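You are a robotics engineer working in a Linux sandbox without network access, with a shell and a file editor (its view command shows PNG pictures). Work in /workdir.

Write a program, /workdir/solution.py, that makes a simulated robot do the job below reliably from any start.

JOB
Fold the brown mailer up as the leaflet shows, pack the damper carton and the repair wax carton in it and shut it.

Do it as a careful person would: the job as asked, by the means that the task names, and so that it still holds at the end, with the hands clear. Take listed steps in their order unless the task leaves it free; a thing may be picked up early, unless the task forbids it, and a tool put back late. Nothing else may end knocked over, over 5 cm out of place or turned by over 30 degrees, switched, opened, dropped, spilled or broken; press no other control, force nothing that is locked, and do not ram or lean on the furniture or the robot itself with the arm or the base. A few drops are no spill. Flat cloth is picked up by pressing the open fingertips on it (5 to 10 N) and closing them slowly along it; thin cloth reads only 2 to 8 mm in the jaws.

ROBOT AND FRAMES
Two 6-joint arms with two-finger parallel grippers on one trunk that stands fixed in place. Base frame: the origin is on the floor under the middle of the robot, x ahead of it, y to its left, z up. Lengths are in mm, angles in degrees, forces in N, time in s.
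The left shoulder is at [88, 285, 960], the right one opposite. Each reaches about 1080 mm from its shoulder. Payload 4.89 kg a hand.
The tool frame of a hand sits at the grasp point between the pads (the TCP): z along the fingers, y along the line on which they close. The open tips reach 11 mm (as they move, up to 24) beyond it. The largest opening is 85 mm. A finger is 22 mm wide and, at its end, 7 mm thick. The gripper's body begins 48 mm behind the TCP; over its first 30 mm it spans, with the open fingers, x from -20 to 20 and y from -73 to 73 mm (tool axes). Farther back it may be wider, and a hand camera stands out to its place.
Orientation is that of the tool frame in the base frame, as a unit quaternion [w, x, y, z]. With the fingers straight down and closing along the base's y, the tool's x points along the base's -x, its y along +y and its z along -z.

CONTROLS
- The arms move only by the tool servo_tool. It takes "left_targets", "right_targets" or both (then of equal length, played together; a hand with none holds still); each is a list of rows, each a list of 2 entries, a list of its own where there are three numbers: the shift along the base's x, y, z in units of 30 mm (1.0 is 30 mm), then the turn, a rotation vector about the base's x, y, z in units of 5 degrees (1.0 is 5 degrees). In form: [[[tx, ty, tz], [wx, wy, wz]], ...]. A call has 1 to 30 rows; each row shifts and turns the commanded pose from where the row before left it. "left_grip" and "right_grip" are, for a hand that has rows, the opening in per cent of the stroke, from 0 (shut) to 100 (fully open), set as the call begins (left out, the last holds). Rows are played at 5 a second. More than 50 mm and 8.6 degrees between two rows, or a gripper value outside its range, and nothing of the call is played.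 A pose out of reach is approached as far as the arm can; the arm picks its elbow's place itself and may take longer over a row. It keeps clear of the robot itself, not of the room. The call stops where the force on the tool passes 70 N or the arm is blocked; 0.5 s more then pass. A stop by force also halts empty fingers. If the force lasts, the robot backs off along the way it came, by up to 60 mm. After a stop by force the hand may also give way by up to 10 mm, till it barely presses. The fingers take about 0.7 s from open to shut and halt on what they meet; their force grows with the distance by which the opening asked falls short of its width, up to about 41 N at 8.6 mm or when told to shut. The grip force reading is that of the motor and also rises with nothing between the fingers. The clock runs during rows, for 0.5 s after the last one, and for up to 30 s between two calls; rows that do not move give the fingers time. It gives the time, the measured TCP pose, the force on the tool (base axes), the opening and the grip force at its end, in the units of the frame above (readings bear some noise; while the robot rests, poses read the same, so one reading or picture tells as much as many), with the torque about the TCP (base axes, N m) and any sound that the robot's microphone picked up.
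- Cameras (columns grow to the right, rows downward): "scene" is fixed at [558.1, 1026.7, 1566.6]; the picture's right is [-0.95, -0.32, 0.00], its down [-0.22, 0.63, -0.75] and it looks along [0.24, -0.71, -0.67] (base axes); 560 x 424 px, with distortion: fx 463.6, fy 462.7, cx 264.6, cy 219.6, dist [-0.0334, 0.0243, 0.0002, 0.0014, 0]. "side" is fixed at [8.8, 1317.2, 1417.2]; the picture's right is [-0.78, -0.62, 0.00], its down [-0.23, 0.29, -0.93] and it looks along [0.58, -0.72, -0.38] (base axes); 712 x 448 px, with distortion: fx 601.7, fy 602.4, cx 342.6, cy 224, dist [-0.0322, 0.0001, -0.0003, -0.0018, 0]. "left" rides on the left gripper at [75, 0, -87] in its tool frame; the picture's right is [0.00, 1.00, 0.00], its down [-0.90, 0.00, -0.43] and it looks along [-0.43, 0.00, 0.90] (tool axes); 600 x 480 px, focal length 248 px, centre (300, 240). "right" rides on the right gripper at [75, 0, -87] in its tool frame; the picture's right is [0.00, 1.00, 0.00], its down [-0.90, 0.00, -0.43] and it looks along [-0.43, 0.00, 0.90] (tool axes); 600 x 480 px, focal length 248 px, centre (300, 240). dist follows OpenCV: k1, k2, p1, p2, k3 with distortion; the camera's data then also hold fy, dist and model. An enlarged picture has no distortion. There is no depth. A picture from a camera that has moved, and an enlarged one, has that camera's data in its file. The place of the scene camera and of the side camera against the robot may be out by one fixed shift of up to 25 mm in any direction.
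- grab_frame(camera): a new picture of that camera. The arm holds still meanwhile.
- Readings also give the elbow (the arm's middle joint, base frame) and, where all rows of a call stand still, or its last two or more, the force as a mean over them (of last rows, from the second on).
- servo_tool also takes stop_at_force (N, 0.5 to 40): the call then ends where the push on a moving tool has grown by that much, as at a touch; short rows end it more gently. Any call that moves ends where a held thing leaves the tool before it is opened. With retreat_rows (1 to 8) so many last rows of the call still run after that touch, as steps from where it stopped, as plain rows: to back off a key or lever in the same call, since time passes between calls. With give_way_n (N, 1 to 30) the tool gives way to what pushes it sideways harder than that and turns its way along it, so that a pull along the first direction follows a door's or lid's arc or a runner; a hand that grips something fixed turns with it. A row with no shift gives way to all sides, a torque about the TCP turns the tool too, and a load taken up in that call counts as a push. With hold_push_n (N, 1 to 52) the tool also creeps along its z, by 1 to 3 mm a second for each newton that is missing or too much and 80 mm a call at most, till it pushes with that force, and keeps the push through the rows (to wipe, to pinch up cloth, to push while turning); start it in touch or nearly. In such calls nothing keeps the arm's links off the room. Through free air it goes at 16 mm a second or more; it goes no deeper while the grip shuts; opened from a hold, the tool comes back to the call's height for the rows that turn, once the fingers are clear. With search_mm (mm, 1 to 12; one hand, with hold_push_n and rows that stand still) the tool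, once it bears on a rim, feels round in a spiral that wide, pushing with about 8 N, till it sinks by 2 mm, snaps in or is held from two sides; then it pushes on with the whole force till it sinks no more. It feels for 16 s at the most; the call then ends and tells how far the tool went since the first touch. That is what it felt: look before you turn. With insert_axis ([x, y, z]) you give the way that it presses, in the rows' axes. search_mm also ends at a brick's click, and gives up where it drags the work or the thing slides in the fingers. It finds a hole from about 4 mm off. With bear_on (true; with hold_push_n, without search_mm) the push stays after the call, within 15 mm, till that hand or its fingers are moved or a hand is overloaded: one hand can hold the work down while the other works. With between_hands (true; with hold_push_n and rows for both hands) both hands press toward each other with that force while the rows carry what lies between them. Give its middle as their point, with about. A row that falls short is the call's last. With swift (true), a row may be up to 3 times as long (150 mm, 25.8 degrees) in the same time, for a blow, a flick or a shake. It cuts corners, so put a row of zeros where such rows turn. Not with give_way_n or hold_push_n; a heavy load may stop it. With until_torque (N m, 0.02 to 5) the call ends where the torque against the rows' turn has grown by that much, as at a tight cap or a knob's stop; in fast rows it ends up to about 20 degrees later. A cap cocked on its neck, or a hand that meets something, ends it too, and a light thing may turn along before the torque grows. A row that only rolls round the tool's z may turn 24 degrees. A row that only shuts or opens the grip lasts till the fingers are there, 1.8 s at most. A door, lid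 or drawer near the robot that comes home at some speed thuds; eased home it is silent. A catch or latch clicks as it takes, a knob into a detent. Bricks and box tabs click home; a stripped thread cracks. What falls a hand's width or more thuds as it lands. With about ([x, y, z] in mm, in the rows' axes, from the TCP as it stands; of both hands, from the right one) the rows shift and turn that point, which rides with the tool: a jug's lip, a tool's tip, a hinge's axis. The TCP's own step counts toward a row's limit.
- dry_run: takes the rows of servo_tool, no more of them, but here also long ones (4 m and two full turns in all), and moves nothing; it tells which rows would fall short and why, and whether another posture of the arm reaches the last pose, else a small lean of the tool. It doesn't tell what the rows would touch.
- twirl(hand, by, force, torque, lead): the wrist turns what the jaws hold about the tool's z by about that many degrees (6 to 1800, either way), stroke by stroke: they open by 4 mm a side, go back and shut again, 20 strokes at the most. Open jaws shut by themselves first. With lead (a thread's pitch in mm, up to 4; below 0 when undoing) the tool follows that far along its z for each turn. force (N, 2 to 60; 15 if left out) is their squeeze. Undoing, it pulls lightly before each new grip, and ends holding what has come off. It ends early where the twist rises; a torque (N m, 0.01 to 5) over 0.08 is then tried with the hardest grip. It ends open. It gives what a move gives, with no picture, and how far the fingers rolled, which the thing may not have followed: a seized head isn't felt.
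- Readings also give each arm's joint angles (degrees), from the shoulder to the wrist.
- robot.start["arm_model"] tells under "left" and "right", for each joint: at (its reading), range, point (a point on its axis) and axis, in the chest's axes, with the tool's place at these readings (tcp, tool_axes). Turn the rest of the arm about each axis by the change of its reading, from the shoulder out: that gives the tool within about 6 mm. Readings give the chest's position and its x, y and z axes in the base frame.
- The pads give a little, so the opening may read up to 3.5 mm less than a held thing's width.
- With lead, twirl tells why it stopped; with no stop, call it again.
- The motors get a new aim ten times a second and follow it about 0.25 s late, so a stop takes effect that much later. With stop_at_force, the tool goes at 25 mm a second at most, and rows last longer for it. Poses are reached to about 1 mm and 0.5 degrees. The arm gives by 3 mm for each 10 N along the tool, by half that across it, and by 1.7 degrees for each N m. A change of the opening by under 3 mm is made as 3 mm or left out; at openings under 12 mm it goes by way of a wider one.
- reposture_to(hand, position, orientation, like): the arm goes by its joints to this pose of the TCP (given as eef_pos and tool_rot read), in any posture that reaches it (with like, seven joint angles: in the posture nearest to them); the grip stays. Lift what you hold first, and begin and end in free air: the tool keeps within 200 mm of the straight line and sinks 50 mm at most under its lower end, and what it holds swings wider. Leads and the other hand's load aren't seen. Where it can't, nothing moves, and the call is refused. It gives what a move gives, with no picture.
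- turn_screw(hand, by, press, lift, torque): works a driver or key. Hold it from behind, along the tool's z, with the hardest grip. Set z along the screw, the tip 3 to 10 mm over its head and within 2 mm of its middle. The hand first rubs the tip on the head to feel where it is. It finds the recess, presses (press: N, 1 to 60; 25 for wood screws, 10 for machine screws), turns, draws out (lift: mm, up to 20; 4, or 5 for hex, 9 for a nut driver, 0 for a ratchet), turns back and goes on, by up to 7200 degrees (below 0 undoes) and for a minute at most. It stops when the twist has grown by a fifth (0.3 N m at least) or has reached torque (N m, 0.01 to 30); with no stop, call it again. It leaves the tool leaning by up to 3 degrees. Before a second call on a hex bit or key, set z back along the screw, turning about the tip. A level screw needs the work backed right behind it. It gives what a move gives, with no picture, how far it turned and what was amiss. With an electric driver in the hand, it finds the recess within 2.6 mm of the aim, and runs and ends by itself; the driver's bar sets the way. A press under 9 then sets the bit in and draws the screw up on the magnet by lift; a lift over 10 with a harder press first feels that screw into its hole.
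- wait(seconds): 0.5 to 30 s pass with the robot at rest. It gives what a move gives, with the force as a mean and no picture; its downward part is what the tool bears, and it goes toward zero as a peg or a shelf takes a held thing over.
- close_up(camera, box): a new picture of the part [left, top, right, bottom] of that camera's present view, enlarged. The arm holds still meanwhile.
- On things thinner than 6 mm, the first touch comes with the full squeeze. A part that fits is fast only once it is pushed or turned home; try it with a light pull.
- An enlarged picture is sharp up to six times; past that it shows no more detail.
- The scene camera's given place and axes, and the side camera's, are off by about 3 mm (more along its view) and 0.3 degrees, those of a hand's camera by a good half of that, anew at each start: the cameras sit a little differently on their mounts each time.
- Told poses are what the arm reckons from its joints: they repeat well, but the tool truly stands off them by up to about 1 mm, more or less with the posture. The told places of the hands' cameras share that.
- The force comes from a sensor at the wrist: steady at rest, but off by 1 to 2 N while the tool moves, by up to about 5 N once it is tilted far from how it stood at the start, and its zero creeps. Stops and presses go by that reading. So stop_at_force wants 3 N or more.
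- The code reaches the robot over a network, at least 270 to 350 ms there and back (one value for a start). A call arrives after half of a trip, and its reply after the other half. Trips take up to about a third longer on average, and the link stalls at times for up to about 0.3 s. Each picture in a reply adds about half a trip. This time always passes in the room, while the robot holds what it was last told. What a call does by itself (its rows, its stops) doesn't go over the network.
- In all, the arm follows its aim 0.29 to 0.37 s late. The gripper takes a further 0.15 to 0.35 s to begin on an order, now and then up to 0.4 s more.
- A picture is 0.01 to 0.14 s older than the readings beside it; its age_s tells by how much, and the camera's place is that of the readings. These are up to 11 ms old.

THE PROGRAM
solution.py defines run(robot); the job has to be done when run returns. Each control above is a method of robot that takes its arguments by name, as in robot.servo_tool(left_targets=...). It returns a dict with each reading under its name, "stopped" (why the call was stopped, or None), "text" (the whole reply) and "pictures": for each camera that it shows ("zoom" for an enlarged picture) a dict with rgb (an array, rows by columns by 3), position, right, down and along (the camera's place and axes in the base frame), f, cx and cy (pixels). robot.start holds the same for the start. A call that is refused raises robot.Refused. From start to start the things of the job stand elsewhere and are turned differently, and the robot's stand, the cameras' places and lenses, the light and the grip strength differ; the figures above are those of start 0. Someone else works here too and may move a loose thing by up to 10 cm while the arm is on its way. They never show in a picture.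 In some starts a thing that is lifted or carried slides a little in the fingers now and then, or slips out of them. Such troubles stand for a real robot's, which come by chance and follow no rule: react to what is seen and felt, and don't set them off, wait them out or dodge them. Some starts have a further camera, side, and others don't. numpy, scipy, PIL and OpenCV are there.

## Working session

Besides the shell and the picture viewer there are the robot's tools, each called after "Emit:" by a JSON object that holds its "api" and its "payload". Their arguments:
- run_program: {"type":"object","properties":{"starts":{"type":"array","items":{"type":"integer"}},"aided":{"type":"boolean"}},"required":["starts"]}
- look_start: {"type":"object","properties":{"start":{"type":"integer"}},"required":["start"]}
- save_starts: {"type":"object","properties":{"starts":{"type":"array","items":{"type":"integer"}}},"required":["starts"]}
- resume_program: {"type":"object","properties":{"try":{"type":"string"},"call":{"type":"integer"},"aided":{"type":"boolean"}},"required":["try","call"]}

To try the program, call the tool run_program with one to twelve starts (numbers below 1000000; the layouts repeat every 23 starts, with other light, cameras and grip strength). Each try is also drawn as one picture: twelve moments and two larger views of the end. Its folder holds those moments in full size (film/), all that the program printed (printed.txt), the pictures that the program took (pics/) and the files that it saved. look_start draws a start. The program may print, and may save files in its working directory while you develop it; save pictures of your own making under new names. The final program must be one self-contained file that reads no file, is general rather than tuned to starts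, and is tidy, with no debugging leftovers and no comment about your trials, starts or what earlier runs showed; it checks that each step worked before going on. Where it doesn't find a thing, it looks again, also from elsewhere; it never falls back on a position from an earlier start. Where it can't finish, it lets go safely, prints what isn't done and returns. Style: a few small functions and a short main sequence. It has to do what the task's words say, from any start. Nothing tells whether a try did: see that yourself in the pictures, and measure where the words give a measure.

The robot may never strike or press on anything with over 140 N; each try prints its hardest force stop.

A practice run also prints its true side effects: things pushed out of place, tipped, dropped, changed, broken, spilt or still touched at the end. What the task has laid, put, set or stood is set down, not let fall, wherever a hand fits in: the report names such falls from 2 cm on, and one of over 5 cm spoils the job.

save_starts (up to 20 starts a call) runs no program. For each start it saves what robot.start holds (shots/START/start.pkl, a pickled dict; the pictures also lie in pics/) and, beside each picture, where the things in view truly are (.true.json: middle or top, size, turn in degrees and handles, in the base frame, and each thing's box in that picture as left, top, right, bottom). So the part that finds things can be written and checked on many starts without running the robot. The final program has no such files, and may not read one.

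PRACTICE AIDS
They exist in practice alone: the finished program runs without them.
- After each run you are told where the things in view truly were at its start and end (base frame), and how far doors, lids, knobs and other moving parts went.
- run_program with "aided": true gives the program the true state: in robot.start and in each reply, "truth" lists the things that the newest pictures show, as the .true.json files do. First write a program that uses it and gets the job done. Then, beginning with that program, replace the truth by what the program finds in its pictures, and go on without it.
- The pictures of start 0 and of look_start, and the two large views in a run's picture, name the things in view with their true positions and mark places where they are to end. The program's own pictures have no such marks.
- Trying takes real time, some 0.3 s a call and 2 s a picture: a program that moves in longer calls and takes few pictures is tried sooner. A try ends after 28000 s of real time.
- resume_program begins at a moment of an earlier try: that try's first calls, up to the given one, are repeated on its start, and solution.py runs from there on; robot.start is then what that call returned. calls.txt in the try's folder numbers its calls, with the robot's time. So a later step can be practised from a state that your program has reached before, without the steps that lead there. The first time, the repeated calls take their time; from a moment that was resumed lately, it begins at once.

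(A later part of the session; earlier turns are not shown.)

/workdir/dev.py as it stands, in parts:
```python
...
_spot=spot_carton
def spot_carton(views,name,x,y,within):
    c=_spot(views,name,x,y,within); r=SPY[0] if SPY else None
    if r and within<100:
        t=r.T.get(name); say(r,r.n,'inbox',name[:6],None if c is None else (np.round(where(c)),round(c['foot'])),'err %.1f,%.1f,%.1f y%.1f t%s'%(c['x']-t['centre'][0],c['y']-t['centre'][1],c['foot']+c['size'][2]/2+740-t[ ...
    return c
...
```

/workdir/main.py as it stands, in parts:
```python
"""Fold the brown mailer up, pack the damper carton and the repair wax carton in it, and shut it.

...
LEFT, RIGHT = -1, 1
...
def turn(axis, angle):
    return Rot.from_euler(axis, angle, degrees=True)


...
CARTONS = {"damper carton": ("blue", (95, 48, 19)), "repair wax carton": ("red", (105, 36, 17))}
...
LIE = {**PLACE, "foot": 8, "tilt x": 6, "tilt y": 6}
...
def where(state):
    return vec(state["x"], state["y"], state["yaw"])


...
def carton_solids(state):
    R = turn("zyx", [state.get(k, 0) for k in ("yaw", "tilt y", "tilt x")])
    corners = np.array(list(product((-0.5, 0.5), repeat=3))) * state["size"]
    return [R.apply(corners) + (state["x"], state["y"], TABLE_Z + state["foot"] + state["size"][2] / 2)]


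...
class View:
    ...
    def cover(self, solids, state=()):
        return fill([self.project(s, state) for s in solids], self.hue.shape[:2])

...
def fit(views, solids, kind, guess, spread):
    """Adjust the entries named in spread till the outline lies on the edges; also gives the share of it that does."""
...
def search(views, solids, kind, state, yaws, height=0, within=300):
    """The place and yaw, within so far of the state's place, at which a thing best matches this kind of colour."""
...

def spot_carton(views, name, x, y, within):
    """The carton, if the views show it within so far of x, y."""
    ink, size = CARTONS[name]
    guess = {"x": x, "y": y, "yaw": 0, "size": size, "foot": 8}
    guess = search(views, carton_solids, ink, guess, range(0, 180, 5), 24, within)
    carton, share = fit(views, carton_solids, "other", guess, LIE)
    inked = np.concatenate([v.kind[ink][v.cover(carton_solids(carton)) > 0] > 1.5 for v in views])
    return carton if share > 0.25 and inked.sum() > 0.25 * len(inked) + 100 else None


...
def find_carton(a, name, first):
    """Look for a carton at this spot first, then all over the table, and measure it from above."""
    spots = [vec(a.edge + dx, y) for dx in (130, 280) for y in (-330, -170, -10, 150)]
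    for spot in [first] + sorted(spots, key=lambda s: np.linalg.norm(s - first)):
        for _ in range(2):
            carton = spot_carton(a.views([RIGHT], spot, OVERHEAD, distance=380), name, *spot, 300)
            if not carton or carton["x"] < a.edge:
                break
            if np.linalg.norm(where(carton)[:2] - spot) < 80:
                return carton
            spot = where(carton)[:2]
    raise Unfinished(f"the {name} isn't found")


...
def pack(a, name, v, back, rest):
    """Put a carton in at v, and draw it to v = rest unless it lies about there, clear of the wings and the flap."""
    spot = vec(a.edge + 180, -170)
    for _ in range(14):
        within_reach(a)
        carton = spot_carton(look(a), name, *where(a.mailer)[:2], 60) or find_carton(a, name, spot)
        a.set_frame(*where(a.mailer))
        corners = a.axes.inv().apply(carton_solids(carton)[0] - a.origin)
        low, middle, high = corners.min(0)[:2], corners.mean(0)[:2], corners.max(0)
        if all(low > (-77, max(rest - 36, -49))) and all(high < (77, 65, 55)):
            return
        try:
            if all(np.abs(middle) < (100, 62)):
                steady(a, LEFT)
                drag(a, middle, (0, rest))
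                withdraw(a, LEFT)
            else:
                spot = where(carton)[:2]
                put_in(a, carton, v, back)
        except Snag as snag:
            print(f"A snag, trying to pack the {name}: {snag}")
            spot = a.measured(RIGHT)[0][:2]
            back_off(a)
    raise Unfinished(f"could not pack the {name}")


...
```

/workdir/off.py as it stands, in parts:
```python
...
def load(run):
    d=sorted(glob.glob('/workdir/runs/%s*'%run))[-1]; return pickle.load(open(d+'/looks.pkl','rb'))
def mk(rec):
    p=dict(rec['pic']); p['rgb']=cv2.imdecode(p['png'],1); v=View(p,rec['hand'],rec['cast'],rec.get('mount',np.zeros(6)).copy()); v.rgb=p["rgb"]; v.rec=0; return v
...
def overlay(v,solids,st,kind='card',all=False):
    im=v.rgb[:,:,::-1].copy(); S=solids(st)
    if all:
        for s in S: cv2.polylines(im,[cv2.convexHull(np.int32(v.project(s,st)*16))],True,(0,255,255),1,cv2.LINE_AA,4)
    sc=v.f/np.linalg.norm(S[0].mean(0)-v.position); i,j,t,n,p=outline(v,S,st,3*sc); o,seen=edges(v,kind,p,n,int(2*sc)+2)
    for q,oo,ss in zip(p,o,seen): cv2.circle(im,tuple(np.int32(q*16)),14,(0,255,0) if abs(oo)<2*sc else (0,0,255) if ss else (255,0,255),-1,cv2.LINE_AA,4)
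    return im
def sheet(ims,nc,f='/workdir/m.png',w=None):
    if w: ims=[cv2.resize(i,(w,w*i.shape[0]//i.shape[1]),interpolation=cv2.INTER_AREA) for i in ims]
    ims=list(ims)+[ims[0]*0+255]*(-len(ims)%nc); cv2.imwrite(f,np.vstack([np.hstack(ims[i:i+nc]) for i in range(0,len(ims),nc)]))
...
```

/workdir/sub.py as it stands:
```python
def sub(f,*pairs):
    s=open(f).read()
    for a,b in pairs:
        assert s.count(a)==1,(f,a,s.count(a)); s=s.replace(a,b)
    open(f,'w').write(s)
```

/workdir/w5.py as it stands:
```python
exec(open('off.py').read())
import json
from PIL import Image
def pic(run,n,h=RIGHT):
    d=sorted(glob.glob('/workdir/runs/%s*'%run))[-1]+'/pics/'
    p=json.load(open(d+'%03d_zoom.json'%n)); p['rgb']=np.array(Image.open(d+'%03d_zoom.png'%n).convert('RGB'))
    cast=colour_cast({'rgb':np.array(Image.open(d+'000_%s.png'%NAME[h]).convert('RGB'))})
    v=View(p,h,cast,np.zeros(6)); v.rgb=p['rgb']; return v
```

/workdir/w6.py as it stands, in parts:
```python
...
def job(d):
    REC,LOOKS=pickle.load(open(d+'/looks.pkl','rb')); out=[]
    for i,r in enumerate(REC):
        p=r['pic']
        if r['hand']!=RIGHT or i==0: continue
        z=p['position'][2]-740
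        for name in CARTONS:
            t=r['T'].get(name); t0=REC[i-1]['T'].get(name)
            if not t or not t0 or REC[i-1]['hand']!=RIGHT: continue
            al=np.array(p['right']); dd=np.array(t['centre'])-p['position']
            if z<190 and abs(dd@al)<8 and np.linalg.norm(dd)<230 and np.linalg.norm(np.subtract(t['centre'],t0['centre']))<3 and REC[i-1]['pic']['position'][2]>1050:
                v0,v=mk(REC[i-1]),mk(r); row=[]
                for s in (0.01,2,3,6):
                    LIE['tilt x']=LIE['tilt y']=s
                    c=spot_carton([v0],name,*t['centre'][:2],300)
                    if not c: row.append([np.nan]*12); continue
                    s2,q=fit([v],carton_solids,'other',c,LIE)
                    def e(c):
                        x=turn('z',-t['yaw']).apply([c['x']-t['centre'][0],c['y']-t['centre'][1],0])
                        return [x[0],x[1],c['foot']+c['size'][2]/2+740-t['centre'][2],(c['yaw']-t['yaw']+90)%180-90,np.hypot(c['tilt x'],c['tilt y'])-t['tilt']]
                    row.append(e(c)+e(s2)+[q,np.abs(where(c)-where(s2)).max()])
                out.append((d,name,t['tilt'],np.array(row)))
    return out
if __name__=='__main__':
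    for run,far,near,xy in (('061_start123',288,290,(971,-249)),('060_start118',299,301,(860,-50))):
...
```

View /workdir/m.png

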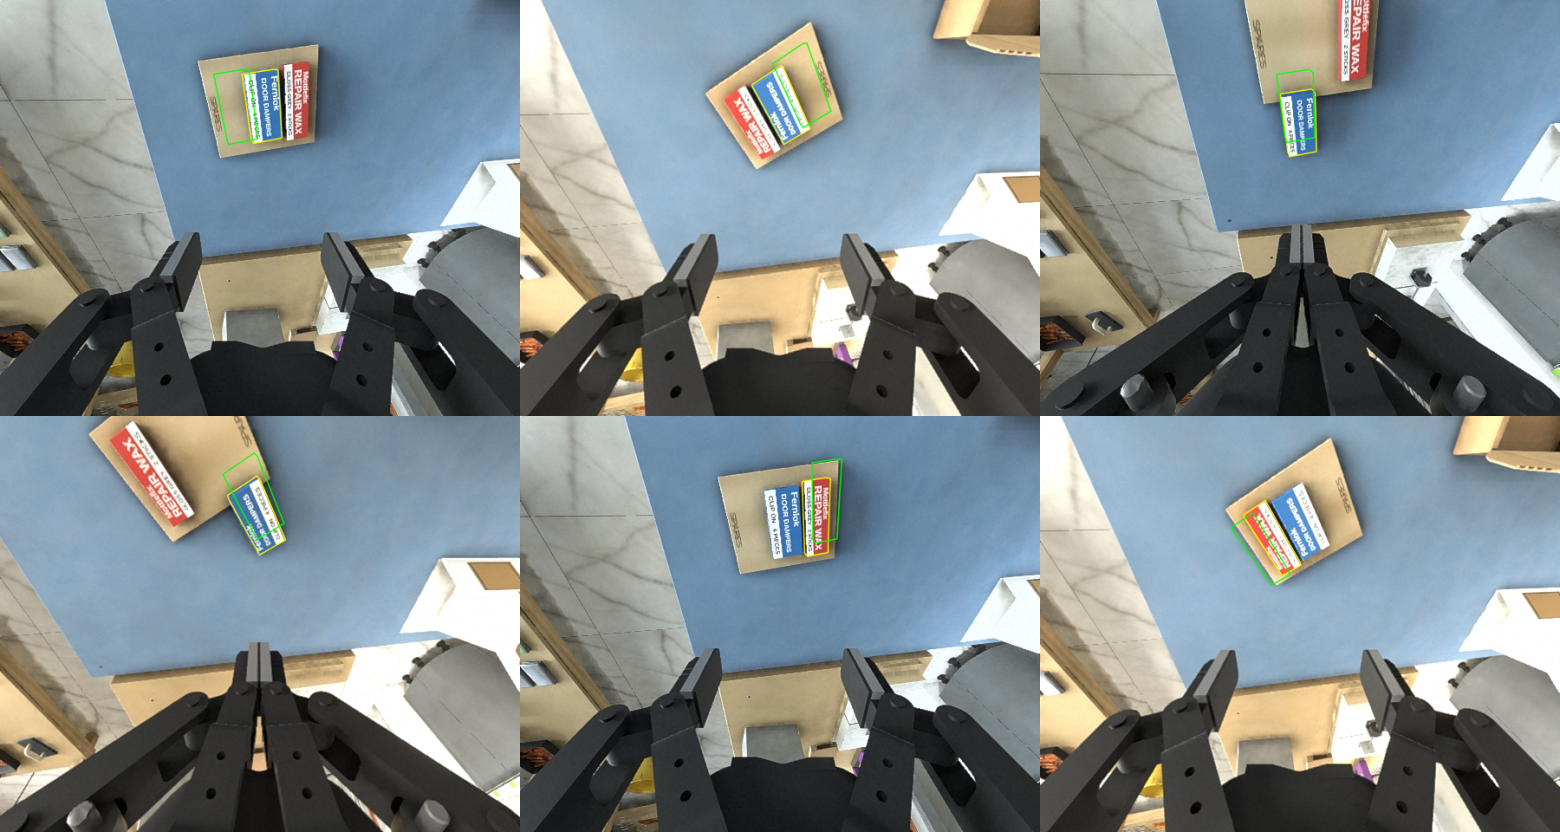

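```bash
cd /workdir && cat > w8.py <<'EOF'
exec(open('w5.py').read())
from multiprocessing import Pool
def job(d):
    REC,LOOKS=pickle.load(open(d+'/looks.pkl','rb')); out=[]; seen=set()
    for L in LOOKS:
        k=tuple(L['views'])
        if k in seen or len(k)<2: continue
        seen.add(k); r=REC[k[-1]]; m=L['out'][0]
        if m.get(('inner',RIGHT),0)<70 or ('wing',RIGHT) in m: continue
        vs=[mk(REC[i]) for i in k]; T=r['T']; M=T['brown mailer']
        for name in CARTONS:
            t=T.get(name); inside=t and np.linalg.norm(np.subtract(t['centre'],M['centre'])[:2])<70; row=[]
            for s in (0.01,6):
                LIE['tilt x']=LIE['tilt y']=s
                c=spot_carton(vs,name,*M['centre'][:2],60)
                if not c or not inside: row.append([np.nan if not c else 999]*6); continue
                x=turn('z',-M['yaw']).apply([c['x']-t['centre'][0],c['y']-t['centre'][1],0])
                row.append([x[0],x[1],c['foot']+c['size'][2]/2+740-t['centre'][2],(c['yaw']-t['yaw']+90)%180-90,np.hypot(c['tilt x'],c['tilt y'])-t['tilt'],carton_solids(c)[0][:,2].max()-740])
            out.append((d,name,bool(inside),np.array(row)))
    return out
if __name__=='__main__':
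    R=[x for o in Pool(2).map(job,sorted(glob.glob('runs/05[589]*'))) for x in o]
    np.set_printoptions(precision=1,suppress=True,linewidth=200)
    for name in CARTONS:
        A=np.array([r[3] for r in R if r[2] and r[1]==name]); print(name,len(A),'missed',np.isnan(A[...,0]).sum(0)); print(np.nanmean(A,0)); print(np.nanmax(np.abs(A),0))
        A=np.array([r[3] for r in R if not r[2] and r[1]==name]); print('outside',len(A),'false',np.isfinite(A[...,0]).sum(0))
EOF
time python3 w8.py
```

```text
damper carton 90 missed [0 0]
[[-0.1  0.   0.9  0.2  0.  22.4]
 [ 0.5  0.   0.9  0.7  2.6 24.6]]
[[ 4.5  3.2  6.   2.3  0.  27.5]
 [ 4.7  2.9  2.5  3.8  9.5 31.5]]
outside 57 false [0 0]
repair wax carton 22 missed [2 3]
[[-1.9 -0.6  3.4 -0.1  0.  22.9]
 [-2.  -0.5  2.9 -0.5  3.5 25.2]]
[[ 6.1  3.2  6.7  1.1  0.  26.2]
 [ 3.9  2.6  3.9  1.9  7.2 29.3]]
outside 125 false [0 0]
real	2m20.524s
user	4m12.218s
sys	0m0.756s
```

```bash
cd /workdir && cat > w9.py <<'EOF'
exec(open('w5.py').read())
from multiprocessing import Pool
def job(d):
    REC,LOOKS=pickle.load(open(d+'/looks.pkl','rb')); out=[]; seen=set()
    for L in LOOKS:
        k=tuple(L['views'])
        if k in seen or len(k)<2: continue
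        seen.add(k); r=REC[k[-1]]; m=L['out'][0]
        if m.get(('inner',RIGHT),0)<70 or ('wing',RIGHT) in m: continue
        T=r['T']; M=T['brown mailer']; name='repair wax carton'
        t=T.get(name)
        if not(t and np.linalg.norm(np.subtract(t['centre'],M['centre'])[:2])<70): continue
        views=[mk(REC[i]) for i in k]; ink,size=CARTONS[name]
        guess={"x":M['centre'][0],"y":M['centre'][1],"yaw":0,"size":size,"foot":8}
        guess=search(views,carton_solids,ink,guess,range(0,180,5),24,60); row=[]
        for s in (0.01,3,6):
            LIE['tilt x']=LIE['tilt y']=s
            carton,share=fit(views,carton_solids,'other',guess,LIE)
            inked=np.concatenate([v.kind[ink][v.cover(carton_solids(carton))>0]>1.5 for v in views])
            row.append('q%.2f ink%.2f'%(share,inked.mean()))
        out.append((d[5:],row,[overlay(v,carton_solids,carton,'other',True) for v in views] if share<0.3 or inked.mean()<0.3 else []))
    return out
if __name__=='__main__':
    R=[x for o in Pool(2).map(job,sorted(glob.glob('runs/05[589]*'))) for x in o]
    for r in R: print(r[0],r[1],len(r[2]))
    ims=[i[i.shape[0]//8:i.shape[0]*6//8,i.shape[1]//4:i.shape[1]*3//4] for r in R for i in r[2]]
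    sheet(ims[:12],4,w=380)
EOF
time python3 w9.py
```

```text
055_start1 ['q0.14 ink0.53', 'q0.18 ink0.53', 'q0.19 ink0.53'] 2
055_start10 ['q0.55 ink0.60', 'q0.45 ink0.60', 'q0.46 ink0.60'] 0
055_start13 ['q0.49 ink0.59', 'q0.40 ink0.59', 'q0.41 ink0.59'] 0
055_start14 ['q0.35 ink0.57', 'q0.40 ink0.57', 'q0.45 ink0.56'] 0
055_start15 ['q0.60 ink0.63', 'q0.48 ink0.63', 'q0.44 ink0.63'] 0
055_start18 ['q0.40 ink0.56', 'q0.44 ink0.55', 'q0.43 ink0.55'] 0
055_start22 ['q0.48 ink0.60', 'q0.41 ink0.60', 'q0.38 ink0.60'] 0
055_start7 ['q0.49 ink0.61', 'q0.34 ink0.61', 'q0.37 ink0.61'] 0
058_start32 ['q0.30 ink0.63', 'q0.34 ink0.63', 'q0.35 ink0.62'] 0
058_start34 ['q0.41 ink0.53', 'q0.26 ink0.55', 'q0.36 ink0.54'] 0
058_start36 ['q0.50 ink0.60', 'q0.43 ink0.60', 'q0.41 ink0.60'] 0
058_start40 ['q0.61 ink0.54', 'q0.44 ink0.53', 'q0.50 ink0.53'] 0
058_start42 ['q0.41 ink0.56', 'q0.38 ink0.56', 'q0.37 ink0.56'] 0
058_start43 ['q0.35 ink0.63', 'q0.31 ink0.63', 'q0.31 ink0.63'] 0
058_start44 ['q0.47 ink0.56', 'q0.30 ink0.57', 'q0.31 ink0.56'] 0
058_start45 ['q0.47 ink0.59', 'q0.33 ink0.59', 'q0.34 ink0.59'] 0
059_start53 ['q0.28 ink0.60', 'q0.27 ink0.60', 'q0.28 ink0.60'] 2
059_start55 ['q0.21 ink0.56', 'q0.21 ink0.56', 'q0.20 ink0.56'] 2
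059_start56 ['q0.29 ink0.55', 'q0.33 ink0.55', 'q0.32 ink0.55'] 0
059_start58 ['q0.28 ink0.55', 'q0.24 ink0.56', 'q0.21 ink0.56'] 2
059_start63 ['q0.53 ink0.59', 'q0.28 ink0.59', 'q0.28 ink0.59'] 2
059_start66 ['q0.42 ink0.61', 'q0.27 ink0.61', 'q0.28 ink0.61'] 2
real	0m7.769s
user	0m12.984s
sys	0m0.642s
```

View /workdir/m.png

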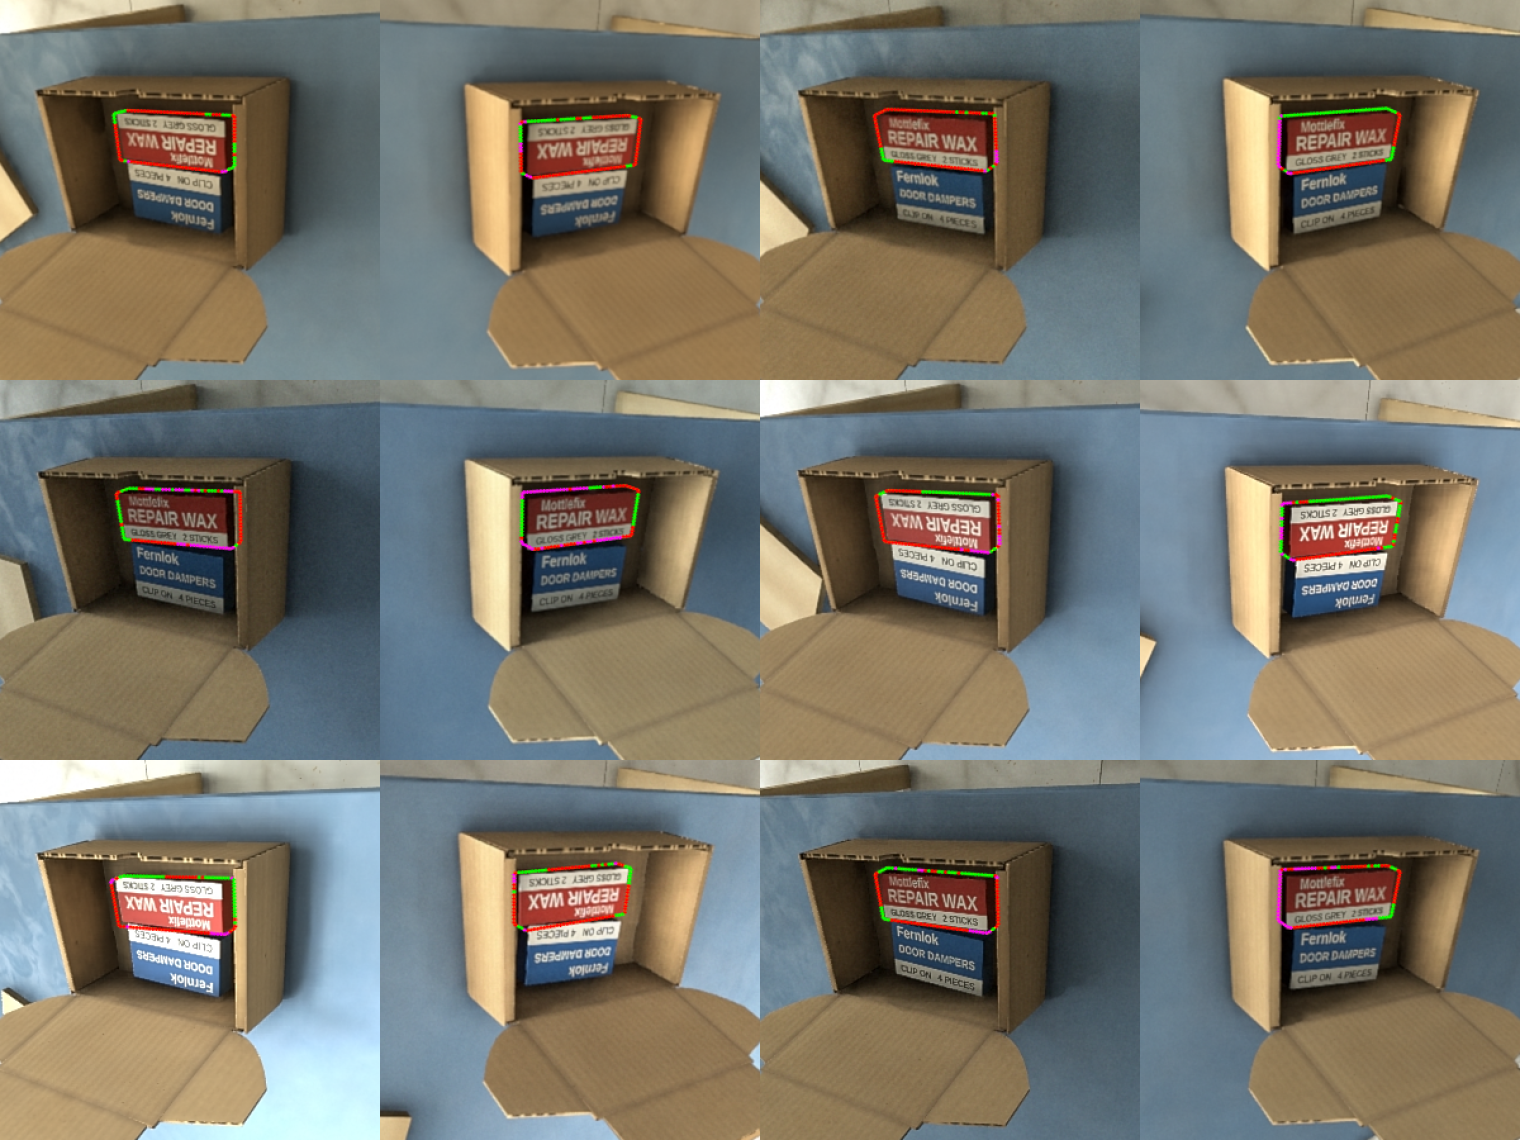

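```bash
cd /workdir && python3 - <<'EOF'
from sub import sub
sub('main.py',
('''def spot_carton(views, name, x, y, within):
    """The carton, if the views show it within so far of x, y."""''','''def spot_carton(views, name, x, y, within, least):
    """The carton, if the views show its ink, and at least this share of its outline, within so far of x, y."""'''),
("carton if share > 0.25 and inked","carton if share > least and inked"),
("distance=380), name, *spot, 300)","distance=380), name, *spot, 300, 0.25)"),
("*where(a.mailer)[:2], 60) or","*where(a.mailer)[:2], 60, 0.1) or"))
sub('dev.py',("def spot_carton(views,name,x,y,within):\n    c=_spot(views,name,x,y,within)","def spot_carton(views,name,x,y,within,least=.25):\n    c=_spot(views,name,x,y,within,least)"))
EOF
sed -i "s/for s in (0.01,6):/for s in (6,):/; s/\[:2\],60)/[:2],60,0.1)/" w8.py && python3 w8.py; awk 'length>120' main.py; python3 -m pyflakes main.py 2>/dev/null
```

```text
damper carton 90 missed [0]
[[ 0.5  0.   0.9  0.7  2.6 24.6]]
[[ 4.7  2.9  2.5  3.8  9.5 31.5]]
outside 57 false [0]
repair wax carton 22 missed [0]
[[-1.9 -0.5  2.8 -0.4  3.4 25.1]]
[[ 3.9  2.6  3.9  1.9  7.2 29.3]]
outside 125 false [0]
```

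```bash
cd /workdir && cp main.py solution.py
```

```text
(no output)
```

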